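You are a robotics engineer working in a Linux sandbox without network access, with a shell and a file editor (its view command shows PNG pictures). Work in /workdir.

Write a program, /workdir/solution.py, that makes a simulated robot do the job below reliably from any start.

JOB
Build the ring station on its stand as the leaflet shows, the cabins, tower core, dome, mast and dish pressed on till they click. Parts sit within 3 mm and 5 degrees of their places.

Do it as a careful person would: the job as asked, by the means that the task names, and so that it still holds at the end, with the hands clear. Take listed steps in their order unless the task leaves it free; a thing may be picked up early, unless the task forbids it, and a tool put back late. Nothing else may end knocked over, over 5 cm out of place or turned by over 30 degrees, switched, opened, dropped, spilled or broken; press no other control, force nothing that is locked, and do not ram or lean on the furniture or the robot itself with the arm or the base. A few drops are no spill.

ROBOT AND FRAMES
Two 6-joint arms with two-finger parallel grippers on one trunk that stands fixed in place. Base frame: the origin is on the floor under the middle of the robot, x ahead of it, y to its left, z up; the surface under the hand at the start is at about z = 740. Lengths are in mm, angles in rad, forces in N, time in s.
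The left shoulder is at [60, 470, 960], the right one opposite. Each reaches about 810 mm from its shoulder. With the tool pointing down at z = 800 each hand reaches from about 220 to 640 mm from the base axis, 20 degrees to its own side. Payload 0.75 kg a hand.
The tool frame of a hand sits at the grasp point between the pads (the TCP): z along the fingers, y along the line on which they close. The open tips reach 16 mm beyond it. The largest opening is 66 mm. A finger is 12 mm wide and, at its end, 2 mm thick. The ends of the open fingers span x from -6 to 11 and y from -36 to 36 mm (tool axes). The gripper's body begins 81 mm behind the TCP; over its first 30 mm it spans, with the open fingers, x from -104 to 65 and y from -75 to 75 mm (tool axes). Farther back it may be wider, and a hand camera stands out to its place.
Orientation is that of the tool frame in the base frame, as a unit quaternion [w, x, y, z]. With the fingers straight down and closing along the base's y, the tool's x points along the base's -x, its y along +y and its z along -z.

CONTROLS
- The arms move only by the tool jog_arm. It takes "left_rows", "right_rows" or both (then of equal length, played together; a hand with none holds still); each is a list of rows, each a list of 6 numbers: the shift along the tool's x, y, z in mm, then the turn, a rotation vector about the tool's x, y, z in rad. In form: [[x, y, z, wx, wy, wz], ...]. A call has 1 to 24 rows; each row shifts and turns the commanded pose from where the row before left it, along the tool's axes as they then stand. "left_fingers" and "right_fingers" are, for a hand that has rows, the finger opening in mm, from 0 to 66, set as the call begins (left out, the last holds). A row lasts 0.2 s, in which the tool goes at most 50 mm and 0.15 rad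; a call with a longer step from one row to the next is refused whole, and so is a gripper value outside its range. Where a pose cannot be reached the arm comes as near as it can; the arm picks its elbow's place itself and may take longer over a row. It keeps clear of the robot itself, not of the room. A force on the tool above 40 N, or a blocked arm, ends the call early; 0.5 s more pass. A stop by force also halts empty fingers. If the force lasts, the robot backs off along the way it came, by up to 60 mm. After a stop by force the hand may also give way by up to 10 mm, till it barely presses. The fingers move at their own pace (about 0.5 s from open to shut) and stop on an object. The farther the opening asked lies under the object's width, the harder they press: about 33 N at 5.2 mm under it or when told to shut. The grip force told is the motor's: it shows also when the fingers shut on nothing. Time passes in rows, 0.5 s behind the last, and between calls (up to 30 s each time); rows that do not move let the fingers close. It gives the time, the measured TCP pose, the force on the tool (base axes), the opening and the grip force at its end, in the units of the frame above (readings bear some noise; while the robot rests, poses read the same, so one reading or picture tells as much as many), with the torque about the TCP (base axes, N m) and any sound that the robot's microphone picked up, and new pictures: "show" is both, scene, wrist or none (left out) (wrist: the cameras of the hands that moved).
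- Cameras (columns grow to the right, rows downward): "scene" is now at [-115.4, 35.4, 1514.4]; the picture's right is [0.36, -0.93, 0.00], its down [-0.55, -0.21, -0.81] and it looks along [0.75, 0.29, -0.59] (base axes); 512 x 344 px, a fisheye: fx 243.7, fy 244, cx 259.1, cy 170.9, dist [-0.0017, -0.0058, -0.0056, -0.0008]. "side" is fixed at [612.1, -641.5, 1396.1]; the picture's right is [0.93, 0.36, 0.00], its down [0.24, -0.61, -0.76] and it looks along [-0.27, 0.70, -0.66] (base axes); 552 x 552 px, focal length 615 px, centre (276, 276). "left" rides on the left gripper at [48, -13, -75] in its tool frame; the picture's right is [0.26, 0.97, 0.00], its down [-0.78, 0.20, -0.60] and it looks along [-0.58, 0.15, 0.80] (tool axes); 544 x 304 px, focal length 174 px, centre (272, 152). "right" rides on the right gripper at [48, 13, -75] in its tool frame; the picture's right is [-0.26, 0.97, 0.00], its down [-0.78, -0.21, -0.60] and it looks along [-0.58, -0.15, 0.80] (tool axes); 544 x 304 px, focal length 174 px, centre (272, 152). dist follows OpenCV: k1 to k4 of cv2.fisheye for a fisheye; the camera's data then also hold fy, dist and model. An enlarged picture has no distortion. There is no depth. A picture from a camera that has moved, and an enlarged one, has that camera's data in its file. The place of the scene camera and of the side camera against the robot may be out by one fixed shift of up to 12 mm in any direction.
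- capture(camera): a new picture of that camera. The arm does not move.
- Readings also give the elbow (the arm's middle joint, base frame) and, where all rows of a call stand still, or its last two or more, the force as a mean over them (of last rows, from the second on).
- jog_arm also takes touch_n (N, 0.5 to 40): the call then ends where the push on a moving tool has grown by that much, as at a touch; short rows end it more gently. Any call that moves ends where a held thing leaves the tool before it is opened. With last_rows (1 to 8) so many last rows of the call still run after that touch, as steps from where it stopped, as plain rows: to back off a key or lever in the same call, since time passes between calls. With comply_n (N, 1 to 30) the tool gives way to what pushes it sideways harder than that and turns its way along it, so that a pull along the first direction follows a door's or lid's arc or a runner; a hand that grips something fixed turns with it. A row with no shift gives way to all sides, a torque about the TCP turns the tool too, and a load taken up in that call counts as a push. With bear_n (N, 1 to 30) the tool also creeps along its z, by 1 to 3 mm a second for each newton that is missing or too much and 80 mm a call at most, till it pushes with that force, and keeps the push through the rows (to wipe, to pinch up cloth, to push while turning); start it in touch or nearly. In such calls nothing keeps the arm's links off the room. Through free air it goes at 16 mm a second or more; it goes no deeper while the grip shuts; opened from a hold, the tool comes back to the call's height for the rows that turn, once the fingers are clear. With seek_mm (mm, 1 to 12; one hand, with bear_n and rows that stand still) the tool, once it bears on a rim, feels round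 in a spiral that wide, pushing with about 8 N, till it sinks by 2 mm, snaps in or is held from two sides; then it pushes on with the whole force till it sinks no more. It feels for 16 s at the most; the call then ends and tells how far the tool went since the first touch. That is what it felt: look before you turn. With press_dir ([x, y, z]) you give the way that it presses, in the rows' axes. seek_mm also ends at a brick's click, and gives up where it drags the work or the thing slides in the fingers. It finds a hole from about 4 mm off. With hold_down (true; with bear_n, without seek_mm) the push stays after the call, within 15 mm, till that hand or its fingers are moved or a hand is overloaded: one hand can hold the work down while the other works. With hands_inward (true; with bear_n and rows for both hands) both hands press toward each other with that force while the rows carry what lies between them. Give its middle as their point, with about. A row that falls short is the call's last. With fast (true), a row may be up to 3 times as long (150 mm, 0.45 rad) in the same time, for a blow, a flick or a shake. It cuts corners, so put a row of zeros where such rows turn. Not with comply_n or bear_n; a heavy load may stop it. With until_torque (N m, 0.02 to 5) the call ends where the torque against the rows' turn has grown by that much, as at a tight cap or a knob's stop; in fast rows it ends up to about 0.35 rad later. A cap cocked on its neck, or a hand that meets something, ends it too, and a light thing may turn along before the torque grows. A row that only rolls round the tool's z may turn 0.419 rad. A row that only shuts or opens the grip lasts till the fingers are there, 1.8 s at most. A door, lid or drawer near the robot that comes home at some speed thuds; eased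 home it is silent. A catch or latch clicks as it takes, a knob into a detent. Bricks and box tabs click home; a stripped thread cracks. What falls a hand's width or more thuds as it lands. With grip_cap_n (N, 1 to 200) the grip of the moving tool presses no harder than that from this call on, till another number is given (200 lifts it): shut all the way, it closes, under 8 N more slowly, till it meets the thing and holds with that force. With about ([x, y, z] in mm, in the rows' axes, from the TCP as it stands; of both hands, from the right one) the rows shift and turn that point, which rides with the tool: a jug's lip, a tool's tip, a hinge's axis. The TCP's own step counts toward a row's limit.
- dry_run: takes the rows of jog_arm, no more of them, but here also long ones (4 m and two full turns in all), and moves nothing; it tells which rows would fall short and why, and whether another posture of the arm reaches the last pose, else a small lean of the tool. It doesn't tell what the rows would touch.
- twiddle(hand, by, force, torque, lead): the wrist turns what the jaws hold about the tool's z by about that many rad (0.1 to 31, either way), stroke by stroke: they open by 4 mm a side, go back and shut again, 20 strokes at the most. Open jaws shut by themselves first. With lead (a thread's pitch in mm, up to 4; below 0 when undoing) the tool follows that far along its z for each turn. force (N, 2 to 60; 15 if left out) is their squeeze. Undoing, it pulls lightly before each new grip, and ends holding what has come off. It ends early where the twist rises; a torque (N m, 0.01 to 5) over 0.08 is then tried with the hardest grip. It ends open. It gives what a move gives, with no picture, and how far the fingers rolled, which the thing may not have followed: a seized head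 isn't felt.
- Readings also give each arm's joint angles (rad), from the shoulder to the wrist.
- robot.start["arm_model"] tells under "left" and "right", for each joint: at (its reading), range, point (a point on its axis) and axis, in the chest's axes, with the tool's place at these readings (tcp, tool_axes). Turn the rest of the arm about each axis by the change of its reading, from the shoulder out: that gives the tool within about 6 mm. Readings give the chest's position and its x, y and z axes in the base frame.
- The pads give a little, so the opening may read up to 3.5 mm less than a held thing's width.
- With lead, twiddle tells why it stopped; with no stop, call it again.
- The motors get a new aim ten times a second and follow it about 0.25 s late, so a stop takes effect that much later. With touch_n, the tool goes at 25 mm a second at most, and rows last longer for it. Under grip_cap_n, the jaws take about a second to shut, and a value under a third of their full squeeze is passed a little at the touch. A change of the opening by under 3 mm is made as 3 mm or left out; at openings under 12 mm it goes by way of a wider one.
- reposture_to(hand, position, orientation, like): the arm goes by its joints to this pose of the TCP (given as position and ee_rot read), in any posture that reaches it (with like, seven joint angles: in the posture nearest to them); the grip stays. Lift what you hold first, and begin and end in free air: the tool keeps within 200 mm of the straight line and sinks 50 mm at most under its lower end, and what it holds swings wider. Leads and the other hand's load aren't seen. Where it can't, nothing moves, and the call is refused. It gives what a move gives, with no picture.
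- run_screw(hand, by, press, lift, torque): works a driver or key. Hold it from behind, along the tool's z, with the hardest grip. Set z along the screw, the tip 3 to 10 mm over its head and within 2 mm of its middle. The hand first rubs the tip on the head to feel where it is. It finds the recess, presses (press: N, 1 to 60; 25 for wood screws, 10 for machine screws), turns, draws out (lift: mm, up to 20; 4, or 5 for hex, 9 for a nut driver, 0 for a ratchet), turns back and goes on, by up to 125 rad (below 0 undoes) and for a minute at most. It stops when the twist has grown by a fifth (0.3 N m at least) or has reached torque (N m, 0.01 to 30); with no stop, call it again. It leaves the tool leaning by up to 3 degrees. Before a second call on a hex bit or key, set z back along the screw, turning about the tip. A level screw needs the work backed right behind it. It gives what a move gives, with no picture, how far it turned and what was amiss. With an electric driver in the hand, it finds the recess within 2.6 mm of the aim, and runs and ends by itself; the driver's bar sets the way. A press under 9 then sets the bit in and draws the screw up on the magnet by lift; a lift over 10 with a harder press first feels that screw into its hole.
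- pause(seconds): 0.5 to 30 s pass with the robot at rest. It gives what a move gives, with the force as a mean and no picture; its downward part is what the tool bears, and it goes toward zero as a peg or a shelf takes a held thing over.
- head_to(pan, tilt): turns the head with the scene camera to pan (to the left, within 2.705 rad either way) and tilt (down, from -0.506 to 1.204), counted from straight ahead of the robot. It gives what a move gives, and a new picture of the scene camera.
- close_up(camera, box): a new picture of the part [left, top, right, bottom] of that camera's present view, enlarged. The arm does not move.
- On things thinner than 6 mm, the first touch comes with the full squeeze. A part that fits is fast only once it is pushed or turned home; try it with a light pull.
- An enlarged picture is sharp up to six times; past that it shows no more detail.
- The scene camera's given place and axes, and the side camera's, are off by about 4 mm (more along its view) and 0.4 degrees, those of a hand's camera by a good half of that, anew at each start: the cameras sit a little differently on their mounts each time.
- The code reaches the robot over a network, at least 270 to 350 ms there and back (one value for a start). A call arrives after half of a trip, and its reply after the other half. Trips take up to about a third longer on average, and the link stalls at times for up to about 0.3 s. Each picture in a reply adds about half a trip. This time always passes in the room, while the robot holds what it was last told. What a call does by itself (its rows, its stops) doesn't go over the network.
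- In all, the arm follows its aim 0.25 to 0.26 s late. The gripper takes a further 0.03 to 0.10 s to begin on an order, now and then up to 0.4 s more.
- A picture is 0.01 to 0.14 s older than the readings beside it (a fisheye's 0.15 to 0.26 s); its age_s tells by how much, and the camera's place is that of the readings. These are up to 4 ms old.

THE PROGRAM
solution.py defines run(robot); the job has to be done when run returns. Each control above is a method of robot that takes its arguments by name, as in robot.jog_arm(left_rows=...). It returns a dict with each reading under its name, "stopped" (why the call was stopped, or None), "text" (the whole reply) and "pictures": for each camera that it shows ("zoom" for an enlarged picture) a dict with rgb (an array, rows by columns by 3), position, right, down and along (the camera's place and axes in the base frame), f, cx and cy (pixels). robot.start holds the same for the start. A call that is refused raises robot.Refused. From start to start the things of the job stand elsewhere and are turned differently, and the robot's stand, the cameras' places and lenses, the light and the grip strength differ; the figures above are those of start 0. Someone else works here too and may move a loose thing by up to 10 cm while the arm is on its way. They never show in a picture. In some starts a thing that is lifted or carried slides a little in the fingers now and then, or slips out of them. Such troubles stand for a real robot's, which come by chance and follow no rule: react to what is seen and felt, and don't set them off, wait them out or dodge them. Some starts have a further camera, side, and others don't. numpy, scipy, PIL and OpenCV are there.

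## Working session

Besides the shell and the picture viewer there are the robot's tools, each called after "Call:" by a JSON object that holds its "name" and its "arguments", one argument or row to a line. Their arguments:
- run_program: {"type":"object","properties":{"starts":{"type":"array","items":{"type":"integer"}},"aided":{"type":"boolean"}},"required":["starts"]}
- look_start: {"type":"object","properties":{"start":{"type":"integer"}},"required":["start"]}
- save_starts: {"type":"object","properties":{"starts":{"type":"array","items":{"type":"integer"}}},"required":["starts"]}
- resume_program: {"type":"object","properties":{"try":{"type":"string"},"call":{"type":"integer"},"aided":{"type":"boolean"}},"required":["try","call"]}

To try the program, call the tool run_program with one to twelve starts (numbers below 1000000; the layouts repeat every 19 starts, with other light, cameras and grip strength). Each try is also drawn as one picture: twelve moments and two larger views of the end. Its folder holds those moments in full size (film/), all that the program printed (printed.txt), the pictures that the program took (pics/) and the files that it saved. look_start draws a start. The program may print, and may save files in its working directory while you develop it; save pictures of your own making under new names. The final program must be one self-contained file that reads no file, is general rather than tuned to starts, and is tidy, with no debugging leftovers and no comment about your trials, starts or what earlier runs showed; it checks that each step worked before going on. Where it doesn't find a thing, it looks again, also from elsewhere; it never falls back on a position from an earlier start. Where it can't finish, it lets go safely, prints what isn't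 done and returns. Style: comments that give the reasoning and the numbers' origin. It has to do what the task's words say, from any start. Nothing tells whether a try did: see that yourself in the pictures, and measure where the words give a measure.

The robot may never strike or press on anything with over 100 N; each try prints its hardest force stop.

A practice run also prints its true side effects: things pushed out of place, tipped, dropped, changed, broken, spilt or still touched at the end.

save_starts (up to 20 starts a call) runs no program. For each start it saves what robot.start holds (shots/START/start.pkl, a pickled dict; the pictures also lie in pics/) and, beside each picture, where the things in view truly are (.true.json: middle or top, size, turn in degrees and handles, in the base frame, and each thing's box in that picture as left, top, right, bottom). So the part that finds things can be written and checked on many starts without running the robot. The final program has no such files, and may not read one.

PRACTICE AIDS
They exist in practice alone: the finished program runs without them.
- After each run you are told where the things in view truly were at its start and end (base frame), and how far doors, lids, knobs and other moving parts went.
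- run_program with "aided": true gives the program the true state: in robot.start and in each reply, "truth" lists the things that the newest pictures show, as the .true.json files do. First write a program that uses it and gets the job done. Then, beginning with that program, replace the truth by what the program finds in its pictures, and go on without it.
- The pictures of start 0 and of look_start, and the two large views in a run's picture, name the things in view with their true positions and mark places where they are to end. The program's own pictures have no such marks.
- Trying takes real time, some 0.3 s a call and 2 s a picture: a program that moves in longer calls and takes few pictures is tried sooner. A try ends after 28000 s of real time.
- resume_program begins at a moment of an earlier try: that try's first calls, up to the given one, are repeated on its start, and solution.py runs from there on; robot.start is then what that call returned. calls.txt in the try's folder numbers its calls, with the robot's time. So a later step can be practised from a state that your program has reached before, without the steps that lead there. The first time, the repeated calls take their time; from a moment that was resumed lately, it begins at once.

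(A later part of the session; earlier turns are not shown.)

```bash
cd /workdir; cat src/f_plan.py
```

```text
from e_scene import *

# ---------------------------------------------------------------------------------------------
# Planning: which hand takes which part how, so that it can also put it in its place
# ---------------------------------------------------------------------------------------------

# The hand in the tool's frame. A finger's sections: z, x from and to, y from and to (outward from its pad).
FINGER = np.array([[-81, -19, 19, 8, 28], [-58, -19, 25, 8, 29], [-48, -19, 23, 8, 29], [-37, -19.5, 19.5, 4.9, 24.2],
                   [15.6, -2, 9, 0, 2.6]])
# Its body, wrist, camera housing and camera, each as its least and its greatest corner.
BOXES = np.array([[(-36, -75, -111), (36, 75, -81)], [(-42, -50, -230), (42, 50, -111)],
                  [(-106, -24, -135), (-36, 24, -88)], [(36, -27, -105), (66, 27, -68)]], float)
CORNERS = np.array([[(b[i, 0], b[j, 1], b[k, 2]) for i in (0, 1) for j in (0, 1) for k in (0, 1)] for b in BOXES]).reshape(-1, 3)
BODY_ROOM = 5.      # the body keeps this much more room than the fingertips, being farther from where the camera aims
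PLAY = 4.           # room between each open finger and the part as the hand comes down
RELEASE = 3.        # and as it lets go
SIGHT = unit(TIP - (48, 0, -75))        # from the hand's camera to its fingertips


def hand_gap(P, narrow, wide):
    """About how far the nearest of the points (tool frame) is from the hand, while it opens from narrow to wide."""
    gap = 50.
    x, y, z = P[(np.abs(P[:, 0]) < 50) & (P[:, 2] > -81) & (P[:, 2] < 60)].T
    if len(x):
        x0, x1, y0, y1 = (np.interp(z, FINGER[:, 0], FINGER[:, k]) for k in range(1, 5))
        gap = np.max([x0 - x, x - x1, y0 + narrow / 2 - np.abs(y), np.abs(y) - y1 - wide / 2, z - 15.6], 0).min()
    P = P[P[:, 2] < -30]
    for low, high in BOXES if len(P) else ():
        gap = min(gap, np.maximum(low - P, P - high).max(1).min() - BODY_ROOM)
    return gap


def tightness(gap, least=-1.):
    return np.inf if gap < least else max(0, 2.5 - gap) ** 2 / 2


class Space:
    """Everything that a hand or a carried part could run into, as points."""

    def __init__(self, scene, *without):
        self.scene = scene
        things = [scene.stand, scene.leaflet] + scene.trays + scene.loose + scene.built
        if scene.missing(KINDS['panel']):       # a panel that was overlooked would be the worst thing to run into
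            things += [Thing(KINDS['panel'], H) for H in scene.holders()] * (scene.due() is not KINDS['panel'])
        P = np.concatenate([t.points() for t in things if t and t not in without])
        self.P = P[P[:, 2] > TABLE + TRAY_FLOOR + 1.5]
        self.tree, self.from_above = cKDTree(self.P), cKDTree(self.P[:, :2])
        self.coarse = self.P[np.unique(np.round(self.P / 8), axis=0, return_index=True)[1]]

    def gap(self, T, narrow, wide, fine=True):
        """The room round a hand at T: to things, and to the table or tray under it."""
        near = self.P[np.abs(self.P - T[:3, 3]).max(1) < 70] if fine else self.P[:0]
        gap = hand_gap(carry(inv(T), np.r_[near, self.coarse]), narrow, wide)
        tips = carry(T, [(x, y, 15.6) for x in (-2, 9) for y in (-wide / 2 - 2, wide / 2 + 2)])
        body = carry(T, CORNERS)
        return min(gap, (tips[:, 2] - self.scene.floor(tips)).min() + 1.5, body[:, 2].min() - TABLE - TRAY_FLOOR - BODY_ROOM)

    def part_gap(self, kind, T):
        return self.tree.query(carry(T, kind.skin[::5]), distance_upper_bound=40)[0].min()

    def crowding(self, kind, T):
        """What it costs to lower a part to T and lift it again. The ring overhangs, so the room counts as seen from above."""
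        return 2 * tightness(self.from_above.query(carry(T, kind.skin[::5])[:, :2], distance_upper_bound=40)[0].min() / 7, 1)

    def cost(self, T, width, opening, least, way_out):
        """What it costs to have the hand come down to T and go up again, open round a part.

        Under the ring it comes in along its fingers and leaves by way_out, and must not have the ring between them."""
        gap, steps = np.inf, np.outer((0, 12, 35), UP)
        if way_out.any():
            width, steps = 0, [*np.outer((0, 20, 45, 75), -T[:3, 2]), 10 * UP + way_out / 2, 10 * UP + way_out, 35 * UP + way_out]
        for step in steps:
            gap = min(gap, self.gap(shift(*step) @ T, width + 1, opening))
            if gap < least:
                break
        return tightness(gap, least)


class Grasp:
    """G is the tool's pose in the part's frame.

    A skewed grasp comes in turned by skew, and the closing fingers swing the part round to match."""

    def __init__(self, G, width, cost, middle=None, skew=np.eye(4), play=PLAY):
        self.G, self.width, self.cost, self.middle = G, width, cost, middle
        self.skew, self.opening = skew, min(width + 2 * play, 66)

    def varied(self, R, yaw, roll, lift, play):
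        """For a part that lies as R says: skewed, less deep, or with the fingers opened less."""
        up = R[2, :3]
        skew = pose(turn(yaw * up) @ turn(roll * np.cross(self.G[:3, 1], up)), self.middle) @ shift(*-self.middle)
        new = Grasp(self.G, self.width, self.cost + 2 + 10 * yaw ** 2 + 40 * roll ** 2 + (lift > 0) + (play < PLAY),
                    self.middle, skew, play + 12 * abs(yaw) + 4 * abs(roll))
        tips = [(x, side * (new.opening / 2 + 2.4), 15.6) for x in (-1.1, 8.4) for side in (1, -1)]
        new.G = shift(*up * max(lift, 1.2 - carry(R @ skew @ self.G, tips)[:, 2].min())) @ self.G
        return new


def leaning(pinch, down, leans):
    """The tool's poses for a pinch, either way round, as it leans about the closing line from pointing down."""
    middle, line, _, depth, _ = pinch
    for y in (np.array(line, float), -np.array(line, float)):
        z = unit(down - (down @ y) * y)
        for lean in leans:
            yield lean, pose(np.c_[np.cross(y, z), y, z], middle) @ about_y(lean) @ shift(*depth * UP - TIP)


def spares(kind, G, width):
    """Whether the hand at G keeps clear of the part that it is to take."""
    return hand_gap(carry(inv(G), kind.skin), width + 2 * PLAY, 66) > 0


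@lru_cache(None)
def grasps(kind, rest):
    """The ways to hold a part that lies so, by the pinches that are level."""
    R, out = kind.rests[rest], []
    up = R[2, :3]
    for pinch in (p for p in kind.pinches if abs(up @ p[1]) < .2):
        middle, _, width, depth, cost = pinch
        for lean, G in leaning(pinch, -up, rad(np.arange(-91, 92, 7))):
            # The fingertips' lower corner stays a millimetre above the floor.
            lift = max(0, 1.2 - carry(R @ G, [(-1.1, 0, 15.6), (8.4, 0, 15.6)])[:, 2].min())
            G = shift(*lift * up) @ G
            if carry(R @ G, CORNERS)[:, 2].min() > BODY_ROOM + 2 and lift < depth - .3 and spares(kind, G, width):
                out.append(Grasp(G, width, cost + (lean / .8) ** 2 + 2 * (lift / depth) ** 2, np.array(middle, float)))
    return out


@lru_cache(None)
def all_grasps(kind):
    """For a part that lies anyhow: each pinch from every side."""
    return [Grasp(G, p[2], p[4] + 1) for p in kind.pinches for _, G in leaning(p, np.roll(p[1], 1), rad(np.arange(0, 360, 12))) if spares(kind, G, p[2])]


@lru_cache(None)
def awkward_grasps(kind, rest, changes, free):
    """Grasps for a part that is hemmed in or barely in reach, with so many changes each. Only a free part can swing."""
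    R, out = kind.rests[rest], []
    upright = abs(R[2, 2]) > .99
    yaws = (0, -.3, .3, -.6, .6) if free and not (kind.symmetry == ROUND and upright) else (0,)
    plain = sorted(grasps(kind, rest), key=lambda g: g.cost)[:120 // changes ** 2]
    for yaw, roll, lift, play in product(yaws, (0, -.12, .12, -.22, .22) if free else (0,), (0, 3.5), (PLAY, 2)):
        if (yaw != 0) + (roll != 0) + (lift != 0) + (play != PLAY) == changes:
            out += [g.varied(R, yaw, roll, lift, play) for g in plain if not yaw or g.width < 30]      # a wider part jams instead
    # A round part on its side has to be gripped beyond its axis.
    least = 1.2 if kind.symmetry == ROUND and not upright else -1
    return [g for g in out if (g.middle - carry(g.G, TIP)) @ R[2, :3] > least]


@lru_cache(None)
def presses(kind):
    """The ways to set the fingertips on top of a part, by their ends or, leaning, by their lower corners."""
    (height, opening), out = kind.top, []
    for lean in rad(np.arange(-48, 49, 8)):
        G = shift(0, 0, height) @ DOWN @ about_y(lean) @ shift(*np.sign(lean) * np.array([4., 0, 0]) - TIP)
        if hand_gap(carry(inv(shift(0, 0, 2) @ G), kind.skin), opening, opening) > 0:
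            out.append(Grasp(G, opening, 4 * lean * lean))
    return out


def release_opening(T, width, tips_over):
    """A part that is to tip over needs room to fall between the fingers, unless it lies on one of them."""
    return 66 if tips_over and abs(T[2, 1]) < .3 else width + 2 * RELEASE


def on_edge(kind, grasp):
    """The least tilted pose in which a hand with that grasp can set a part on the table, so that it tips onto its underside.

    Up to 73 degrees its weight lies on that side. A part held off its middle would swing meanwhile."""
    G, by_faces = grasp.G, abs(grasp.G[2, 1]) > .9
    if by_faces or norm(np.cross(carry(G, TIP) - kind.middle, G[:3, 1])) < 10:
        tips = carry(G, [TIP + (x, y * (grasp.width / 2 + RELEASE + 3), 0) for x in (-6, 6) for y in (-1, 1)])
        for tilt in rad([0, 25, -25, 45, -45, 55, -55, 65, -65, 73, -73]):
            T = pose(turn(tilt * unit(np.cross(G[:3, 2], UP) if by_faces else G[:3, 1]))) @ shift(*-kind.middle)
            T = shift(0, 0, -carry(T, np.r_[kind.skin, tips] if by_faces else kind.skin)[:, 2].min()) @ T
            if carry(T @ G, CORNERS)[:, 2].min() > BODY_ROOM + TRAY_FLOOR + 2:
                return T


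class Choices:
    """One hand's poses for each grasp (rows) of a part at each of some poses (columns), with their costs.

    Reach is costed for all at once. Room is slow to reckon, so it is added only where a plan would use it."""

    def __init__(self, arm, space, grasps, poses, least=-1., above=0., picking=False, way_out=np.zeros(3)):
        self.space, self.grasps, self.poses, self.least, self.way_out = space, grasps, poses, least, way_out
        self.arm, self.openings = arm, [g.opening if picking else g.width + 2 * RELEASE for g in grasps]
        self.tools = poses @ np.reshape([g.skew @ g.G if picking else g.G for g in grasps], (-1, 1, 4, 4))
        strain = np.maximum(arm.strain(self.tools), arm.strain(shift(0, 0, above) @ self.tools)) if above else arm.strain(self.tools)
        # The camera judges distance least well, so it should look down on the part rather than across.
        lean, slant = (np.arccos(np.clip(-self.tools[..., 2, :3] @ line, -1, 1)) for line in (UP, SIGHT))
        self.costs = strain + .5 * lean ** 2 + (2.5 if above else .7) * slant ** 2
        if picking:      # a hand that is already over the part had better not turn far
            near = norm(arm.tool()[:3, 3] - poses[0][:3, 3]) < 200
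            self.costs += (1.5 if near else .1) * np.abs(arm.joints_for(self.tools) - arm.q)[..., 3:].max(-1)
        self.known = np.zeros(self.costs.shape, bool)

    def shun_long_ways(self):
        """For a hand that holds the part already: every further swing is a chance to lose it."""
        if self.arm.held:
            self.costs += 3 * np.abs(self.arm.joints_for(self.tools) - self.arm.q).max(-1)
        return self

    def confirm(self, b, k):
        """True if that cost was final already."""
        if self.known[b, k]:
            return True
        self.known[b, k] = True
        self.costs[b, k] += self.space.cost(self.tools[b, k], self.grasps[b].width, self.openings[b], self.least, self.way_out)
        return False

    def best(self):
        """The final cost and the column of each grasp's best pose."""
        for b, row in enumerate(self.costs):
            while np.isfinite(row.min()) and not self.confirm(b, row.argmin()):
                pass
        return self.costs.min(1), self.costs.argmin(1)

    def winner(self, own):
        """The least cost of all, with each grasp's own added, and its row and column."""
        while self.costs.size:
            total = self.costs + np.reshape(own, (-1, 1))
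            b, k = np.unravel_index(total.argmin(), total.shape)
            if np.isinf(total[b, k]) or self.confirm(b, k):
                return total[b, k], b, k
        return np.inf, 0, 0


class Plan:
    """arm takes thing, which lies at source, by grasp and brings it to target: into its place, or else onto the table."""

    def __init__(self, cost, arm, thing, grasp, source, target, place):
        self.cost, self.arm, self.thing, self.grasp = cost, arm, thing, grasp
        self.source, self.target, self.place = source, target, place

    @property
    def tool(self):
        """The hand's pose for taking the thing."""
        return self.source @ self.grasp.skew @ self.grasp.G


def cheapest(plans):
    return min((p for p in plans if p and np.isfinite(p.cost)), key=lambda p: p.cost, default=None)


# The rests that a part may be set down in, with their costs, if not only its first. A round part on its side may roll.
RELAY_RESTS = {'core': {1: 0, 0: 2}, 'panel': {1: 0}, 'cabin': {0: 0, 1: 2}}
ONE_WAY_UP = ('segment', 'deck', 'dome', 'dish')       # the flat parts, which can be fitted only from lying right way up


class Planner:
    def __init__(self, scene, arms):
        self.scene, self.arms = scene, arms
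        self.least = -1.        # the least room round the fingers as they come down on a part
        self.blocked = []       # spots where a part could not be set down

    def picks(self, arm, thing, space):
        """The grasps by which that hand can take the thing, with their costs and the thing's pose for each."""
        rest, poses = thing.kind.lying(thing.T)
        free, out = thing.place is None and not thing.fallen and self.scene.holder_of(thing.kind, thing.T) is None, []
        if norm(thing.centre - arm.shoulder) > STRETCH + HAND + 50:
            return out
        for changes, enough in ((0, 6), (1, 12), (2, 0)):
            options = awkward_grasps(thing.kind, rest, changes, free) if changes else grasps(thing.kind, rest)
            if thing.fallen and not changes:
                options, poses = options + all_grasps(thing.kind), thing.T @ thing.kind.spins
            costs, columns = Choices(arm, space, options, poses, self.least, picking=True, way_out=self.scene.way_out(thing)).best()
            out += [(c + g.cost + thing.failures(arm, g), g, poses[k]) for c, g, k in zip(costs, options, columns) if np.isfinite(c)]
            out.sort(key=lambda pick: pick[0])
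            if out and out[0][0] < enough:
                break
        return out

    def fittings(self, arm, kind, options, places, space):
        poses = np.concatenate([self.scene.stand.T @ place @ kind.spins for place in places])
        return Choices(arm, space, options, poses, least=.5, above=30)

    def direct(self, thing, arms, held=None, instead_of=None):
        """The best way to take the thing and fit it in one go: into an open place, or into that of another part."""
        space, plans = Space(self.scene, thing, instead_of), []
        places = [instead_of.place] if instead_of else self.scene.open_places(thing.kind)
        for arm in arms:
            picks = held or self.picks(arm, thing, space)
            ends = self.fittings(arm, thing.kind, [p[1] for p in picks], places, space).shun_long_ways()
            cost, b, k = ends.winner([p[0] for p in picks])
            if np.isfinite(cost):
                plans.append(Plan(cost, arm, thing, *picks[b][1:], ends.poses[k], places[k // thing.kind.symmetry]))
        return cheapest(plans)

    def spots(self, thing, rest, space):
        """Poses on bare table or tray where a part might be set down. One that is not due keeps away from those that are."""
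        shunned, out = [t.centre[:2] for t in self.scene.loose if t.kind is self.scene.due() is not thing.kind], []
        for spot in product(np.arange(310, 610, 20), np.arange(-480, 391, 20)):
            if self.scene.inland(spot) > 25 and space.from_above.query(spot)[0] > 16 and all(norm(p - spot) > 110 for p in shunned) \
                    and all(norm(p - spot) > 50 for p in self.blocked):
                T = shift(*spot, self.scene.floor((*spot, 0)))
                out += [T @ about_z(k * PI / 12) @ thing.kind.rests[rest] for k in range(24)]
        return np.reshape(out, (-1, 4, 4))

    def relay_cost(self, thing):
        """Setting a part down and taking it anew; dearer each time, so that it doesn't go on for ever."""
        return 5. + 4 * thing.relays

    def by_relay(self, thing, arms, held=None):
        """The first half of the best way that sets the thing down once, for the other hand or another grasp."""
        kind, space, best = thing.kind, Space(self.scene, thing), None
        firsts = [(arm, held or self.picks(arm, thing, space)[:40]) for arm in arms]
        for rest, extra in RELAY_RESTS.get(kind.name, {0: 0}).items():
            spots, extra = self.spots(thing, rest, space), extra + self.relay_cost(thing)
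            same = kind.symmetry if abs(kind.rests[rest][2, 2]) > .99 else 1
            halves = [[], []]
            for arm, picks in firsts:
                if picks and len(spots):
                    choices = Choices(arm, space, [p[1] for p in picks], spots, 1.).shun_long_ways()
                    halves[0].append((choices, np.array([p[0] for p in picks]), picks))
            for arm in self.arms if halves[0] else ():
                options = grasps(kind, rest)
                costs = self.fittings(arm, kind, options, self.scene.open_places(kind), space).best()[0] + [g.cost for g in options]
                keep = [b for b in np.argsort(costs)[:25] if np.isfinite(costs[b])]
                if keep:
                    halves[1].append((Choices(arm, space, [options[b] for b in keep], spots, 1.), costs[keep], None))
            if not all(halves):
                continue
            crowding = np.full(len(spots) // same, np.nan)
            members = np.arange(len(spots)).reshape(-1, same, 24 // same).transpose(0, 2, 1).reshape(-1, same)
            for _ in range(1500):
                totals = [np.array([(c.costs + own[:, None]).min(0) for c, own, _ in half]) for half in halves]
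                total = extra + sum(t.min(0)[members].min(1) for t in totals) + np.nan_to_num(crowding, nan=0, posinf=np.inf)
                n = total.argmin()
                if not total[n] < (best.cost if best else np.inf):
                    break
                if np.isnan(crowding[n]):
                    for m in np.argsort(total)[:40]:
                        crowding[m] = space.crowding(kind, spots[members[m, 0]])
                    continue
                chosen = []
                for half, t in zip(halves, totals):
                    h, i = np.unravel_index(t[:, members[n]].argmin(), (len(half), same))
                    choices, own, picks = half[h]
                    chosen.append((choices, (choices.costs[:, members[n, i]] + own).argmin(), members[n, i], picks))
                if all([choices.confirm(b, k) for choices, b, k, _ in chosen]):
                    choices, b, k, picks = chosen[0]
                    best = Plan(total[n], choices.arm, thing, picks[b][1], picks[b][2], spots[k], None)
                    break
        return best

    def by_stand(self, things):
        """With no room on the table within both hands' reach, the stand can serve: a part that doesn't click moves
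        on from an easy place to the hard one, and leaves its own to one of the things."""
        plans = []
        for old in self.scene.built:
            plan = old.kind is things[0].kind and not old.kind.clicks and self.direct(old, self.arms)
            after = plan and cheapest(self.direct(t, self.arms, instead_of=old) for t in things)
            if after:
                plan.cost += after.cost + self.relay_cost(old) + 5
                plans.append(plan)
        return cheapest(plans)

    def by_clearing(self, things):
        """Sets down elsewhere a neighbour that keeps the hands from one of the things."""
        def open_to_hands(thing, *without):
            return any(p[0] < 8 for arm in self.arms for p in self.picks(arm, thing, Space(self.scene, thing, *without)))
        for thing in (t for t in things if not t.fallen and not open_to_hands(t)):
            for other in sorted(self.scene.loose, key=lambda t: norm(t.centre - thing.centre))[1:4]:
                plan = other.kind is not thing.kind and other.relays < 2 and open_to_hands(thing, other) and self.by_relay(other, self.arms)
                if plan:
                    return plan

    def aside(self, thing, arms, held=None, right_it=False):
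        """Sets the thing down wherever there is room, away from where it lay and the nearer the middle the better.

        To right it, the hand takes it leaning far to one side and sets it on its edge leaning far to the other."""
        kind, space, plans = thing.kind, Space(self.scene, thing), []
        rest = 0 if right_it else 1 if kind.name == 'panel' else kind.lying(thing.T)[0]
        spots = self.spots(thing, rest, space)
        middles = spots[:, :3, :3] @ kind.middle + spots[:, :3, 3]
        extra = norm(middles - (380, 0, TABLE), axis=1) / 100 + 9 * (norm(middles - thing.centre, axis=1) < 60) + 30
        extra += [space.crowding(kind, T) for T in spots]
        for arm in arms:
            picks = [(*p, on_edge(kind, p[1]) if right_it else kind.rests[rest]) for p in held or self.picks(arm, thing, space)]
            picks = [(cost, g, source, inv(kind.rests[rest]) @ T) for cost, g, source, T in picks if T is not None][:40 if right_it else 10]
            widths = [release_opening(kind.rests[rest] @ tilt @ g.G, g.width, right_it) - 2 * RELEASE for _, g, _, tilt in picks]
            choices = Choices(arm, space, [Grasp(tilt @ g.G, width, 0) for (_, g, _, tilt), width in zip(picks, widths)], spots, 1.)
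            choices.shun_long_ways().costs += extra
            cost, b, k = choices.winner([p[0] for p in picks])
            if np.isfinite(cost):
                plans.append(Plan(cost, arm, thing, *picks[b][1:3], spots[k] @ picks[b][3], None))
        return cheapest(plans)

    def last_resort(self, thing, arms, held=None):
        """Rights a part that lies the wrong way up, or else sets it aside."""
        wrong = thing.T[2, 2] < .4 and thing.kind.name in ONE_WAY_UP
        return wrong and self.aside(thing, arms, held, True) or self.aside(thing, arms, held)

    def move(self, thing, arm):
        """That hand's best move with the thing."""
        best = self.direct(thing, [arm]) if thing.kind is self.scene.due() else None
        if thing.place is None and (best is None or best.cost > self.relay_cost(thing) + 4):
            best = cheapest([best, self.by_relay(thing, [arm])]) or self.last_resort(thing, [arm])
        return best

    def plan(self, things):
        """The best next move toward fitting one of the things, or None. The roundabout ways are tried only if need be."""
        if not things:
            return None
        best = cheapest(self.direct(t, self.arms) for t in things)
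        for thing in sorted(things, key=lambda t: len(t.failed)):
            if best is None or best.place is not None and best.cost > self.relay_cost(thing) + 4:
                best = cheapest([best, self.by_relay(thing, self.arms)])
        if best is None or best.cost > 14:
            best = cheapest([best, self.by_stand(things)])
        return best or self.by_clearing(things) or cheapest(self.last_resort(t, self.arms) for t in things)

    def onward(self, arm, hopeful=True):
        """How to go on with a part in the hand, as it sits there: into its place, or else down somewhere.

        If it has slid too far for that, it is set down as if it had not, and the table pushes it straight."""
        held, thing = arm.held, arm.held.thing
        now = Grasp(inv(held.P), held.width, 0)
        best = hopeful and thing.kind is self.scene.due() and self.direct(thing, [arm], [(0, now, None)])
        for way in (self.by_relay, self.last_resort):
            for grasp in (now, held.grasp):
                best = best or way(thing, [arm], [(0, grasp, None)])
        return best or Plan(0, arm, thing, held.grasp, None, held.source, None)

    def pressing(self, thing):
        """A hand and its pose for pressing on a part that stands on its pegs."""
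        space, options = Space(self.scene, thing), presses(thing.kind)
        # On a panel's thin top both fingertips have to stand crosswise, or they slide off.
        poses = np.array([thing.T @ about_z(k * PI / 12) for k in ((5, 6, 7, 17, 18, 19) if thing.kind.name == 'panel' else range(24))])
        winners = [Choices(arm, space, options, poses, .5, 30).winner([g.cost for g in options]) for arm in self.arms]
        return cheapest(Plan(cost, arm, thing, options[b], None, poses[k], thing.place) for arm, (cost, b, k) in zip(self.arms, winners))
```

```bash
cd /workdir; cat src/g_job.py
```

```text
from f_plan import *

# ---------------------------------------------------------------------------------------------
# Moving about, and calibrating the arms
# ---------------------------------------------------------------------------------------------

PARKED = {'left': shift(200, 520, 1100) @ DOWN, 'right': shift(200, -560, 1100) @ DOWN}     # out of the head's view
# Ways (mm ahead and up) to shift a stop on a route when the leaflet, a panel or the robot's plate is too near.
DETOURS = [(0, 0), (0, 25), (-25, 0), (25, 0), (0, 50), (-50, 10), (50, 10), (0, 90), (-80, 40), (50, 90), (0, 150), (-120, 80)]
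# The expected size of the six joints' offsets (rad) and of the hand's own shift (mm).
OFFSET_SIZE = np.r_[rad([1.5, 1, 1, 3, 2.5, 2.5]), 2.5, 2.5, 3]


class Workplace:
    """The two arms and the scene. One arm works at a time, while the other is parked."""

    def __init__(self, robot):
        self.robot, self.scene = robot, Scene(robot)
        self.arms = [Arm(robot, 'left'), Arm(robot, 'right')]
        self.sightings, self.stand_poses, self.head_shift = [], [], np.zeros(2)

    def skyline(self):
        """The height that clears the station, wherever it may have been moved to."""
        return TABLE + self.scene.station.ends[..., 2].max() + 15

    def lowest(self, arm, T):
        P = np.r_[CORNERS, [TIP + (0, y, 0) for y in (-arm.opening / 2, arm.opening / 2)]]
        if arm.held:
            P = np.r_[P, carry(arm.held.P, arm.held.kind.skin[::10])]
        return carry(T, P)[:, 2].min()

    def room(self, arm, q, space):
        """The room round a hand and what it holds."""
        T = arm.tool(q)
        gaps = [arm.plate_gap(T, q), space.gap(T, 0, 66, False)]
        return min(gaps + [space.part_gap(arm.held.kind, T @ arm.held.P)] if arm.held else gaps)

    def raised(self, arm, q, height, ahead=0):
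        """The joint angles q with the hand's lowest point brought to that height; the wrist stays as it is if it can't follow."""
        T = arm.tool(q)
        high = arm.joints_for(arm.within_reach(shift(ahead, 0, height - self.lowest(arm, T)) @ T))
        if high[4] < LOW[4] or np.abs(high - q)[3:].max() > 1.2:
            high[3:] = q[3:]
        return np.clip(high, LOW, HIGH)

    def route(self, arm, goal):
        """Stops on the way to goal: just over the skyline, so that a part that slips doesn't fall far, and round what is higher."""
        space = Space(self.scene)
        heights = [max(self.skyline(), self.lowest(arm, arm.tool(q))) for q in (arm.q, goal)]
        ends = [self.raised(arm, q, height) for q, height in zip((arm.q, goal), heights)]
        step = apart(*map(arm.tool, ends))
        count = int(max(norm(step[:3]) / 40, np.abs(ends[1] - ends[0]).max() / .3)) + 2
        stops = []
        for k, (q, height) in enumerate(zip(np.linspace(*ends, count), np.linspace(*heights, count))):
            options = []
            for ahead, up in DETOURS if 0 < k < count - 1 else DETOURS[:2]:
                stop = self.raised(arm, q, height + up, ahead)
                options.append((min(self.room(arm, stop, space), 18), stop))
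                if options[-1][0] == 18:
                    break
            stops.append(max(options, key=lambda o: o[0])[1])
        return stops

    def travel(self, arm, T, opening=None):
        for other in self.arms:
            if other is not arm and T is not PARKED[arm.name]:
                self.park(other)
        goal, arm.parked = np.clip(arm.joints_for(arm.within_reach(T)), LOW, HIGH), False
        direct = self.scene.stand is None or not differ(arm.tool(), T, 60, 17)
        arm.follow([goal] if direct else self.route(arm, goal) + [goal], 25 if arm.held else 40, opening)
        arm.command(arm.aim)        # a long run of jogs leaves the command some mm off

    def park(self, arm):
        if not arm.parked:
            self.travel(arm, PARKED[arm.name])
            arm.parked = True

    def withdraw(self, arm):
        """Takes a held part out of the head's view of the stand, but keeps it over a tray in case it slips."""
        spots = [np.array([x, -270 * arm.side]) for x in (380, 440, 500)]
        poses = []
        for spot in spots:
            yaw = arm.side * np.arctan2(*(spot - arm.shoulder[:2])[::-1])
            T = arm.tool(np.r_[yaw, arm.q[1:]])
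            poses.append(shift(*spot - T[:2, 3], self.skyline() + 5 - self.lowest(arm, T)) @ T)
        self.travel(arm, min(poses, key=arm.strain))

    def clear_view(self):
        for arm in self.arms:
            self.withdraw(arm) if arm.held else self.park(arm)

    def lookouts(self, arm, point, near, far, count):
        """Easy poses, clear of everything, from which the hand's camera looks at a point from near to far mm away."""
        dice, space, tools = np.random.default_rng(1), Space(self.scene), []
        sight = arm.eye[:3, :3] @ unit(np.array([0, -.33, 1]))        # above the fingers in the picture
        for _ in range(2500):
            R = turn(np.r_[dice.uniform(-.8, .8, 2), 0]) @ (about_z(dice.uniform(-PI, PI)) @ DOWN)[:3, :3]
            T = pose(R, point - R @ (arm.eye[:3, 3] + sight * dice.uniform(near, far)))
            if (R @ sight)[2] < -.55 and arm.strain(T) < 2:
                if self.lowest(arm, T) > self.skyline() + 30 and space.gap(T, 0, 66, False) > 30:
                    tools.append(T)
                    if len(tools) == count:
                        break
        return tools

    def scan(self, arm, point):
        """Searches the table round a point from straight above, where the hand's camera sees more than the head's."""
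        def camera(T):
            return (T @ arm.eye)[:3, 3]
        tools = self.lookouts(arm, point, 380, 480, 60)
        if tools:
            self.travel(arm, min(tools, key=lambda T: angle(camera(T) - point, UP) + .05 * arm.strain(T)), 66)
            tiles = [arm.picture((u, v, u + 190, v + 106)) for u in (92, 262) for v in (0, 90)]       # all that is above the fingers
            view = mosaic(tiles, camera(arm.tool())[2] - TABLE)
            self.scene.find_parts(view)
            say('scan', len(self.scene.loose), [(t.kind.name[:4], round(float(t.merit), 2)) for t in self.scene.loose], show=(view, [(t.kind.shape, t.T) for t in self.scene.loose + self.scene.trays]))    #DEBUG

    def look_around(self, point, points, count):
        """About so many pictures that take in the points, by the hands that can get there, from sides well apart."""
        near = max(200, self.skyline() + 80 - point[2])
        choices = [(arm, tools) for arm in self.arms for tools in [self.lookouts(arm, point, near, near + 60, 30)] if tools]
        views, sides = [], [UP]
        for arm, tools in choices:
            ways = [(T @ arm.eye)[:3, 3] - point for T in tools]
            for _ in range(min(count // len(choices), len(tools))):
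                k = np.argmax([min(angle(way, side) for side in sides) - .2 * arm.strain(T) for T, way in zip(tools, ways)])
                sides.append(ways[k])
                self.travel(arm, tools[k], 66)
                views.append(arm.look(points, 1.1))
        return views

    def search_around(self, point):
        """Searches a place from several sides for parts that have fallen there, however they lie."""
        scene, point = self.scene, np.r_[point[:2], TABLE + 35]
        views = self.look_around(point, ball(point, 115), 4) if scene.lacks() else []
        say('before', keep=(views, scene, point))    #DEBUG
        for kind in (k for k in KINDS.values() if len(views) > 1 and scene.missing(k)):
            scene.find_fallen(views, kind, point)
        say('fallen', [(t.kind.name, round(float(t.merit), 2), t.centre, round(np.degrees(angle(t.T[:3, 2], UP)))) for t in scene.loose if t.fallen], scene.lacks())    #DEBUG

    def viewpoints(self, arm, count):
        """Poses from which to look at the stand, chosen one by one to tell most about the joints' offsets."""
        stand, gains = self.scene.stand.T, []
        tools = self.lookouts(arm, stand[:3, 3] + 45 * UP, 190, 330, 120)
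        for T in tools:
            q, S = arm.joints_for(T), inv(T) @ stand
            moved = [inv(arm.tool(q + d[:6]) @ shift(*d[6:9])) @ stand @ shift(*d[9:11], 0) @ about_z(d[11]) for d in np.eye(12) * 1e-4]
            J = np.array([apart(S, M) for M in moved]).T * 1e4
            far = norm(S[:3, 3]) / 200
            gains.append(J.T @ inv(doubt_from(stand, T, .4, .2) + doubt(stand, .3 * far ** 2, .15 * far)) @ J)
        known, chosen = np.diag(np.r_[OFFSET_SIZE, 8, 8, .02] ** -2), []
        for _ in range(min(count, len(tools))):
            k = max(set(range(len(tools))) - set(chosen), key=lambda k: np.linalg.slogdet(known + gains[k])[1])
            known = known + gains[k]
            chosen.append(k)
        route, q = [], arm.q
        while chosen:
            k = min(chosen, key=lambda k: np.abs(arm.joints_for(tools[k]) - q).max())
            chosen.remove(k)
            route.append(tools[k])
            q = arm.joints_for(tools[k])
        return route

    def solve_offsets(self):
        """Least squares over all sightings: each arm's offsets, the head camera's slip, and the stand's poses."""
        def stands(x):
            return [shift(*x[18:20] + d[:2], 0) @ T @ about_z(d[2]) for T, d in zip(self.stand_poses, x[20:].reshape(-1, 3))]

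        def misfit(x):
            for arm, part in zip(self.arms, x[:18].reshape(2, 9)):
                arm.offset, arm.reach = part[:6], part[6:]
            poses = stands(x)
            return np.concatenate([x / size] + [weight @ apart(S, inv(arm.tool(q) @ arm.eye) @ poses[k]) for arm, q, S, weight, k in self.sightings])
        size = np.r_[OFFSET_SIZE, OFFSET_SIZE, 10, 10, np.tile([1.5, 1.5, .01], len(self.stand_poses))]
        x = least_squares(misfit, np.zeros(len(size)), x_scale=size, loss='soft_l1', f_scale=2).x
        misfit(x)
        self.scene.correct_slip(np.r_[x[18:20] - self.head_shift, 0])
        self.head_shift = x[18:20]
        self.scene.move_stand(stands(x)[-1])

    def calibrate(self, arm):
        """Looks at the stand from several sides. If it was moved meanwhile, the views count for nothing."""
        scene, first = self.scene, len(self.sightings)
        scene.move_stand(scene.stand_seen())
        self.stand_poses.append(shift(*-self.head_shift, 0) @ scene.stand.T)
        try:
            for T in self.viewpoints(arm, 7):
                self.travel(arm, T, 66)
                rough = len(self.sightings) - first < 2
                view = arm.look(scene.stand.points(), 1.7 if rough else 1.2)
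                cov = doubt_from(scene.stand.T, view.tool, *((8, 3) if rough else (3, 1.5))) + doubt(scene.stand.T, 3, 1)
                fit = locate(scene.station, view, scene.stand.T, cov, 55 if rough else 25, rad([-8, -4, 0, 4, 8] if rough else [-3, 0, 3]))
                fit = Fit(scene.station, [view], fit.T, cov)
                say('calibrate', arm.name, 'match %.2f' % fit.match, apart(scene.stand.T, fit.T) * (1, 1, 1, 57, 57, 57))    #DEBUG
                if fit.match > .55:
                    weight = np.linalg.cholesky(inv(4 * fit.cov + doubt_from(fit.T, view.tool, .4, .2))).T
                    self.sightings.append((arm, view.q, inv(view.camera) @ fit.T, weight, len(self.stand_poses) - 1))
                    self.solve_offsets()
            if len(self.sightings) - first >= 4:
                arm.find_eye()
            self.park(arm)
            moved = apart(shift(*self.head_shift, 0) @ self.stand_poses[-1], scene.stand_seen())
            say('stand moved', moved, np.degrees(arm.offset), arm.reach, scene.slip, arm.eye[:3, 3] - arm.eye_read[:3, 3])    #DEBUG
            arm.calibrated = norm(moved[:2]) < 4 and len(self.sightings) - first >= 4
        finally:
            if not arm.calibrated:
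                del self.sightings[first:]
                self.solve_offsets()
        if not arm.calibrated:
            raise Trouble(f'the {arm.name} arm is not calibrated')
```

```bash
cd /workdir; sed -n 1,330p src/h_build.py
```

```text
from g_job import *

# ---------------------------------------------------------------------------------------------
# Taking parts and fitting them
# ---------------------------------------------------------------------------------------------

# Forces (N) tried in turn on a part that has to click. The arm stops itself at a reading of 40 N.
CLICK_FORCES = (8, 12, 16, 20, 24, 28)
# Where a part that won't go on is tried next (mm along and across the camera's line of sight). The chamfers
# catch it from about 1.5 mm off.
RETRIES = [(0, 0), (0, 0), (1.4, 0), (-1.4, 0), (0, 1.4), (0, -1.4), (2.8, 0), (-2.8, 0)]
PADS = shift(*TIP - 4 * UP)     # where the fingers bear on a part, and about which it swings
DEGREES = np.array([1, 1, 1, 57.3, 57.3, 57.3])     #DEBUG


class Held:
    """A part in a hand. P is its pose in the tool's frame, and usual where it is expected to stay."""

    def __init__(self, thing, grasp, source, P):
        self.thing, self.kind, self.grasp, self.width, self.source = thing, thing.kind, grasp, grasp.width, source
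        self.P = self.usual = P
        self.deliveries = 0
        self.balked = False       # whether it has met something where there should have been room

    def barely(self):
        """Whether it has slid so far that the fingertips hold it by less than 4 mm."""
        points = carry(self.P, self.kind.skin)
        points = points[np.abs(points[:, 0] - TIP[0]) < 6]
        return not (points[np.abs(points[:, 1]) > self.width / 2 - 1.5, 2] < TIP[2] - 4).any()


class Handler(Workplace):
    """The single operations: taking a part, setting it down, fitting it, pressing it home."""

    def __init__(self, robot):
        super().__init__(robot)
        self.planner = Planner(self.scene, self.arms)
        self.lost_at = None       # where the hand was when it last missed a part

    def look_at(self, arm, thing):
        view = arm.look(np.r_[thing.points(), ball(thing.centre, thing.kind.radius * .6 + 12)])
        return view.variant(cover=self.scene.beside(thing))

    def inspect(self, arm, thing):
        """Finds a part and its surroundings exactly with the hand's camera."""
        kind, scene = thing.kind, self.scene
        if thing.place is not None:
            self.find_station(arm)
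            return
        scene.refresh(arm.look(ball(thing.centre, 85)))
        view, fixed = self.look_at(arm, thing), scene.holder_of(kind, thing.T) is not None

        def refine(T):
            """Lying flat is the rule; a tilt, as on a tray's rim, has to be borne out clearly better."""
            flat = scene.resting(kind, T)
            cov = doubt(flat, (4, 4, .8), (1, 1, 2) if fixed else (.2, .2, 8))      # a panel leans a little in its holder
            fit = Fit(kind.shape, [view], locate(kind.shape, view, flat, cov, 10, rad([0] if fixed else [-10, 0, 10])).T, cov)
            if not fixed:
                cov = doubt(flat, (4, 4, 3), (7, 7, 8))
                tilted = Fit(kind.shape, [view], fit.T, cov, Fit(kind.shape, [view], fit.T, cov).T, 1)
                fit = tilted if tilted.match > fit.match + .06 else fit
            return fit

        def worth(fit):
            """A fit that floats over the floor, or is sunk in it, has the part lying in a way that it doesn't."""
            points = carry(fit.T, kind.skin)
            grounded = thing.fallen or abs((points[:, 2] - scene.floor(points)).min()) < 7
            return fit.match * fit.count / (fit.count + 20) * (norm(carry(fit.T, kind.middle) - thing.centre) < 30) * (1 if grounded else .4)
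        if thing.fallen:
            fit = Fit(kind.shape, [view], thing.T, doubt_from(thing.T, shift(*thing.centre), .5, 1))
        else:
            fit = refine(thing.T)
            if kind.name in ONE_WAY_UP:
                # From above these look much the same either way up. A segment's plain underside fits its top
                # as well, whereas the windows, a quarter of the top's edges, fit only there.
                flipped = refine(thing.T @ shift(*kind.middle) @ OVER @ shift(*-kind.middle))
                fit = max(fit, flipped, key=lambda f: worth(f) * (1.15 if kind.name == 'segment' and f.T[2, 2] > 0 else 1))
            if worth(fit) < .62 and not fixed:       # the survey may have mistaken how it lies
                small = view.shrunk(1.4 * norm(thing.centre - view.camera[:3, 3]) / view.f)
                guesses = sorted(scene.candidates(small, kind, small.project(thing.centre), kind.free_rests), key=lambda t: -t.merit)
                fit = max([fit] + [refine(t.T) for t in guesses[:3]], key=worth)
        say('inspect', kind.name, 'match %.2f n %d' % (fit.match, fit.count), carry(fit.T, kind.middle) - thing.centre, 'tilt %.1f' % np.degrees(angle(fit.T[:3, 2], UP)), show=(view, [(kind.shape, fit.T)] + [(t.kind.shape, t.T) for t in scene.trays + scene.loose if t is not thing]))    #DEBUG
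        if worth(fit) < .45 or scene.at_ring(thing) and not thing.fallen:
            scene.forget(thing)
            scene.phantoms.append(thing)
            self.search_around(thing.centre)
            raise Trouble(f'the {kind.name} is not where it was')
        thing.T, thing.merit = fit.T, max(thing.merit, worth(fit))

    def look_pose(self, arm, plan):
        """Backed off from a grasp, so that the part shows above the fingers in the picture."""
        space, T = Space(self.scene), plan.tool
        if plan.grasp.width < 5:        # from there a plate would show edge on, which tells little
            T = min((T @ about_x(a) for a in (-.45, .45)), key=lambda U: arm.strain(U @ shift(0, 0, -75)))
        for lift, back in ((0, 75), (20, 75), (40, 50), (70, 50), (70, 20), (110, 50), (110, 0)):
            L = arm.within_reach(shift(0, 0, lift) @ T @ shift(0, 0, -back))
            q = arm.joints_for(L)
            if space.gap(L, 0, 66, False) > 15 and self.lowest(arm, L) > TABLE + 45 and arm.plate_gap(L, q) > 10 and q[4] > LOW[4]:
                break
        return L

    def approach(self, plan):
        """Looks at the part and plans again with what shows. Gives None if another move may now be better."""
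        arm, thing = plan.arm, plan.thing
        for _ in range(3):
            planned = plan.tool
            self.travel(arm, self.look_pose(arm, plan), 66)
            self.inspect(arm, thing)
            again = self.planner.move(thing, arm)
            if again is None or again.cost > plan.cost + 6 and thing.looks < 2:
                thing.looks += 1
                return None
            plan = again
            if not differ(planned, plan.tool, 25, 30):
                break
        return plan

    def pick(self, plan):
        arm, thing, kind, grasp, T = plan.arm, plan.thing, plan.thing.kind, plan.grasp, plan.tool
        say('pick', arm.name, kind.name, 'cost %.1f' % plan.cost, 'lean %.0f' % np.degrees(angle(T[:3, 2], -UP)), 'width', grasp.width, 'skew', np.degrees(turn_of(grasp.skew)), carry(T, TIP), 'relay' if plan.place is None else '')    #DEBUG
        way_out = self.scene.way_out(thing)
        back = -T[:3, 2] if way_out.any() else UP
        arm.line(arm.within_reach(shift(*24 * back) @ T), 20, opening=grasp.opening)
        arm.settle(shift(*18 * back) @ T, TIP, (1.2, 1.2, 3, .02, .02, .02), 2)
        # A last look, since the part may have been moved while the hand came down.
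        view = self.look_at(arm, thing)
        fit = Fit(kind.shape, [view], thing.T, doubt(thing.T, (1.5, 1.5, .7), (.2, .2, .1 if grasp.width < 5 else 1.5)))
        say('second', 'match %.2f n %d' % (fit.match, fit.count), fit.T[:3, 3] - thing.T[:3, 3], show=(view, [(kind.shape, fit.T)]))    #DEBUG
        if fit.count > 40 and fit.match < .35:
            raise Trouble(f'the {kind.name} has moved')
        pads = carry(T, TIP)
        moved = shift(*carry(fit.T @ inv(thing.T), pads) - pads) if fit.count > 40 and fit.match > .6 else pose()
        T = moved @ T
        thing.failed.append((arm, grasp))       # until it proves otherwise
        arm.settle(shift(*16 * back) @ T, TIP, (.8, .8, 3, .02, .02, .02), 2)
        arm.line(shift(*2 * back) @ T, 6)
        if arm.miss(T, TIP)[2] > -8:
            arm.settle(T, TIP, (.8, .8, .7, .025, .025, .025), 3)
        say('at grasp', arm.miss(T, TIP) * DEGREES, arm.force)    #DEBUG
        if arm.miss(T, TIP)[2] < -3:
            raise Trouble(f'something keeps the hand from the {kind.name}')
        # The closing fingers centre the part and square it up; only the error within their plane remains.
        off = inv(arm.tool() @ PADS) @ T @ PADS
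        P = PADS @ shift(off[0, 3], 0, off[2, 3]) @ about_y(turn_of(off)[1]) @ inv(grasp.G @ PADS)
        arm.grip(0)
        say('gripped', arm.opening)    #DEBUG
        if not max(1, grasp.width - 4) < arm.opening < grasp.width + 2.5:
            self.let_go(arm, grasp.opening)
            raise Trouble(f'the {kind.name} was not caught')
        thing.relays += thing.place is not None
        self.scene.forget(thing)
        arm.held, taken = Held(thing, grasp, moved @ plan.source, P), arm.tool()
        for step in [10 * UP, 10 * UP + way_out] * bool(way_out.any()) + [35 * UP + way_out]:
            arm.line(arm.within_reach(shift(*step) @ taken), 6)
        self.still_held(arm)
        if self.tray_lifted(arm):
            arm.line(taken, 4)
            self.scene.loose.append(thing)
            self.let_go(arm, grasp.opening)
            raise Trouble(f'the tray came up with the {kind.name}')
        self.see_held(arm)      # its edges are clearer over the tray than over the dark stand
        thing.failed.pop()

    def tray_lifted(self, arm):
        """A part that binds on its peg or in its holder takes the light tray with it."""
        for tray in self.scene.trays:
            if tray.kind.name == 'tower_tray' and (np.abs(inv(tray.T) @ arm.held.source)[:2, 3] < tray.kind.half[:2]).all():
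                view = arm.look(tray.points()).variant(cover=self.scene.solids() + [(arm.held.kind.shape, arm.tool() @ arm.held.P)])
                lying = Fit(tray.kind.shape, [view], tray.T, doubt(tray.T, (4, 4, .7), (.2, .2, 2)))
                say('tray', 'match %.2f n %d' % (lying.match, lying.count), apart(tray.T, lying.T) * DEGREES, show=(view, [(tray.kind.shape, lying.T)]))    #DEBUG
                if lying.count > 120 and lying.match < .45:
                    cov = doubt(tray.T, (6, 6, 12), (6, 6, 3))
                    raised = max((Fit(tray.kind.shape, [view], shift(0, 0, z) @ tray.T, cov) for z in (5, 15, 25)), key=lambda f: f.score)
                    say('tray raised', 'match %.2f n %d' % (raised.match, raised.count), apart(tray.T, raised.T) * DEGREES)    #DEBUG
                    return raised.match > lying.match + .1 and carry(raised.T, tray.kind.skin)[:, 2].max() > TABLE + 18
        return False

    def let_go(self, arm, opening):
        arm.held = None
        arm.grip(opening)
        if abs(arm.tool()[2, 1]) > .3:      # one finger lies under the part, and has to be drawn out
            arm.line(arm.within_reach(arm.tool() @ shift(0, 0, -35)), 8)
        arm.rise(45, 12)

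    def still_held(self, arm):
        if arm.opening < max(1, arm.held.width - 4):
            name, arm.held, self.lost_at = arm.held.kind.name, None, arm.tool()[:3, 3]
            raise Trouble(f'the {name} slipped out')

    def see_held(self, arm, view=None):
        """Measures how the part sits in the fingers. The pads leave it little freedom but to slide and swing between them."""
        self.still_held(arm)
        held = arm.held
        inside = (view or arm.look(carry(arm.tool() @ held.P, held.kind.skin), 1.5)).variant(arm.eye)
        play = .1 if held.width < 5 else 1        # a plate lies quite flat on them

        def fit_near(P, mm, swing):
            """It may also be turned a little about what was the vertical when it was taken."""
            cov = doubt_from(P, PADS, (mm, .5 * play, mm), (.12, swing, .12)) + doubt(P, 0, (0, 0, 1.5 * play), (P @ inv(held.source))[:3, :3])
            return Fit(held.kind.shape, [inside], P, cov)
        # Unless it clearly has moved, it still sits as it did. That goes above all for its tilt: seen from above,
        # several degrees of it change the picture no more than a shadow does. Only the long panel shows it well.
        least = .7 if held.kind.name == 'panel' else .12
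        fit = fit_near(held.usual, 1, least)
        for other, margin in ((fit_near(held.usual, 3, least), .05), (fit_near(held.usual, 3, 4), .1)):
            if other.match > fit.match + margin:
                fit = other
        if fit.match < .6:
            for a in rad(np.arange(-45, 46, 3 if play < 1 else 9)):
                swung = PADS @ about_y(a) @ inv(PADS) @ held.usual
                other = fit_near(swung if play < 1 else sweep(held.kind.shape, swung, inside, inside.f / 12)[1], 2, 4)
                if other.match > max(.65, fit.match + .1) and other.count > fit.count / 2:
                    fit = other
        if fit.match > .6 and differ(held.usual, fit.T, 2, 2):
            held.usual = fit.T
            fit = fit_near(held.usual, 1, least)
        say('held', 'match %.2f n %d' % (fit.match, fit.count), np.kron(np.eye(2), held.P[:3, :3]) @ apart(held.P, fit.T) * DEGREES, show=(inside, [(held.kind.shape, fit.T)]) if fit.match < .7 or play < 1 else None)    #DEBUG
        if fit.match > .5:
            held.P = fit.T

    def see_station(self, view, T, mm, degrees, without=None, insist=False):
        """The station's pose as this picture has it, or None. It takes up what calibration has left of the arm's errors."""
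        cover = [(arm.held.kind.shape, view.tool @ arm.held.P) for arm in self.arms if arm.held]
        cover += [(without.kind.shape, T @ without.place)] if without else []
        shape = self.scene.station_without(without) if without else self.scene.station
        cov = doubt(T, (mm, mm, .7), (.15, .15, degrees)) + doubt_from(T, view.tool, .6, .25)
        fit = Fit(shape, [view.variant(cover=cover)], T, cov)
        say('station', 'match %.2f n %d' % (fit.match, fit.count), apart(T, fit.T) * DEGREES, show=(view.variant(cover=cover), [(shape, fit.T)] + cover))    #DEBUG
        if insist and fit.match < .4 and fit.count > 100:
            raise Trouble('the stand has moved')
        return fit.T if fit.match > .5 and fit.count > 60 else None

    def hover(self, arm, T):
        """Goes to a pose near T that is above the whole station, and backed off so that the fingers hide little of it."""
        for back in (35, 0):
            H = T @ shift(0, 0, -back)
            H = arm.within_reach(shift(0, 0, max(0, self.skyline() - 7 - self.lowest(arm, H))) @ H)
            q = arm.joints_for(H)
            if q[4] > LOW[4] and arm.plate_gap(H, q) > 10:
                break
        self.travel(arm, H)

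    def find_station(self, arm, without=None):
        """The station's pose, seen from the hover."""
        stand = self.see_station(arm.look(self.scene.stand.points(), 1.1), self.scene.stand.T, 3, 1.5, without)
        if stand is None:
            raise Trouble('the stand is not where it was')
        self.scene.move_stand(stand)
        return stand

    def come_down(self, arm, T):
        """From the hover across to straight above T, then down to it."""
        height = arm.tool()[2, 3] - T[2, 3]
        if height > 3 and norm(arm.tool()[:2, 3] - T[:2, 3]) > 6:
            arm.line(arm.within_reach(shift(0, 0, height) @ T), 15)
        arm.line(T, 12)

    def deliver(self, plan):
        """Brings the held part where the plan says, planning anew if it has slid in the fingers."""
        arm, held = plan.arm, plan.arm.held
        held.deliveries += 1
        for _ in range(3):
            if differ(inv(plan.grasp.G), held.P, 4, 6):
                # A part that is barely held is not carried in over the station.
                far = norm((arm.tool() - self.scene.stand.T)[:2, 3]) > 120
                plan = self.planner.onward(arm, plan.place is not None and not (far and held.barely()))
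            before = held.P
            if plan.place is None:
                self.travel(arm, shift(0, 0, 35) @ plan.target @ plan.grasp.G)
            else:
                self.hover(arm, shift(0, 0, held.kind.entry + 12) @ plan.target @ inv(held.P))
            self.see_held(arm)
            if not differ(before, held.P, 4, 6):
                break
        else:
            raise Trouble(f'the {held.kind.name} keeps sliding')
        self.set_down(arm, plan) if plan.place is None else self.fit_in(arm, plan)

    def set_down(self, arm, plan):
        held = arm.held
        P = inv(plan.grasp.G) if differ(inv(plan.grasp.G), held.P, 4, 6) else held.P
        T, foot = plan.target @ inv(P), carry(P, held.kind.middle)
        arm.line(shift(0, 0, 20) @ T, 8)
        for height in (18, 14, 10, 6, 2, -1):       # short steps, so that it presses but lightly on what it meets early
            arm.step(shift(0, 0, height) @ T, foot, (1.5, 1.5, .7, .015, .015, .05), free=False)
            if height < 18 and arm.miss(shift(0, 0, height) @ T, foot)[2] < -3:
                break
        self.still_held(arm)
        say('set down', held.kind.name, arm.miss(T, foot) * DEGREES)    #DEBUG
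        if arm.miss(T, foot)[2] < -5 and not held.balked:
            held.balked = True
            self.planner.blocked.append(carry(plan.target, held.kind.middle)[:2])
            raise Trouble(f'something lies where the {held.kind.name} was to go')
        held.thing.T = self.scene.resting(held.kind, shift(*-arm.miss(T, foot)[:2], 0) @ plan.target)
        held.thing.relays += 1
        held.thing.fallen = False
        self.scene.loose.append(held.thing)
        self.let_go(arm, release_opening(T, held.width, differ(held.thing.T, plan.target, 99, 20)))

    def line_up(self, arm, place, rough, offset):
        """Holds the part just over its pegs, and corrects by sight till it is in line. Gives the tool's pose with it seated."""
        held, kind, stand = arm.held, arm.held.kind, rough
        within = np.array([.3, .3, 1, .008, .008, .05 if kind.symmetry == ROUND else .35 / kind.radius])

        def seat():
            return shift(*offset) @ stand @ place @ inv(held.P)
        self.come_down(arm, shift(0, 0, kind.entry + 8) @ seat())
        for height in (4, 3, 3, 3):
            arm.settle(shift(0, 0, kind.entry + height) @ seat(), held.P[:3, 3], within, 3)
            if arm.miss(shift(0, 0, kind.entry + height) @ seat(), held.P[:3, 3])[2] < -5:
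                held.balked = True
                raise Trouble(f'the {kind.name} meets something above its place')
            view = arm.look(np.r_[carry(arm.tool() @ held.P, kind.skin), ball(carry(stand @ place, kind.entry * UP), 30)], 1.15)
            before = held.P
            self.see_held(arm, view)
            if differ(before, held.P, 4, 5):        # too much to be put right this close to the station
                raise Trouble(f'the {kind.name} has slid in the fingers')
            seen = self.see_station(view, rough, 1.2, .7, insist=True)
            stand = stand if seen is None else seen
            miss = arm.miss(shift(0, 0, kind.entry + height) @ seat(), held.P[:3, 3])
            say('miss', miss * DEGREES)    #DEBUG
            if norm(miss[:2]) < 1.5 and norm(miss[3:5]) < .03:
                break
        arm.settle(shift(0, 0, kind.entry + 2.5) @ seat(), held.P[:3, 3], within, 4)
        say('lined up', arm.miss(shift(0, 0, kind.entry + 2.5) @ seat(), held.P[:3, 3]) * DEGREES)    #DEBUG
        return seat()

    def lower(self, arm, seat, heights, forces):
        """Steps down through these heights over the seat. Where the part sticks it is pushed; False if it stays stuck."""
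        kind, foot = arm.held.kind, arm.held.P[:3, 3]
```

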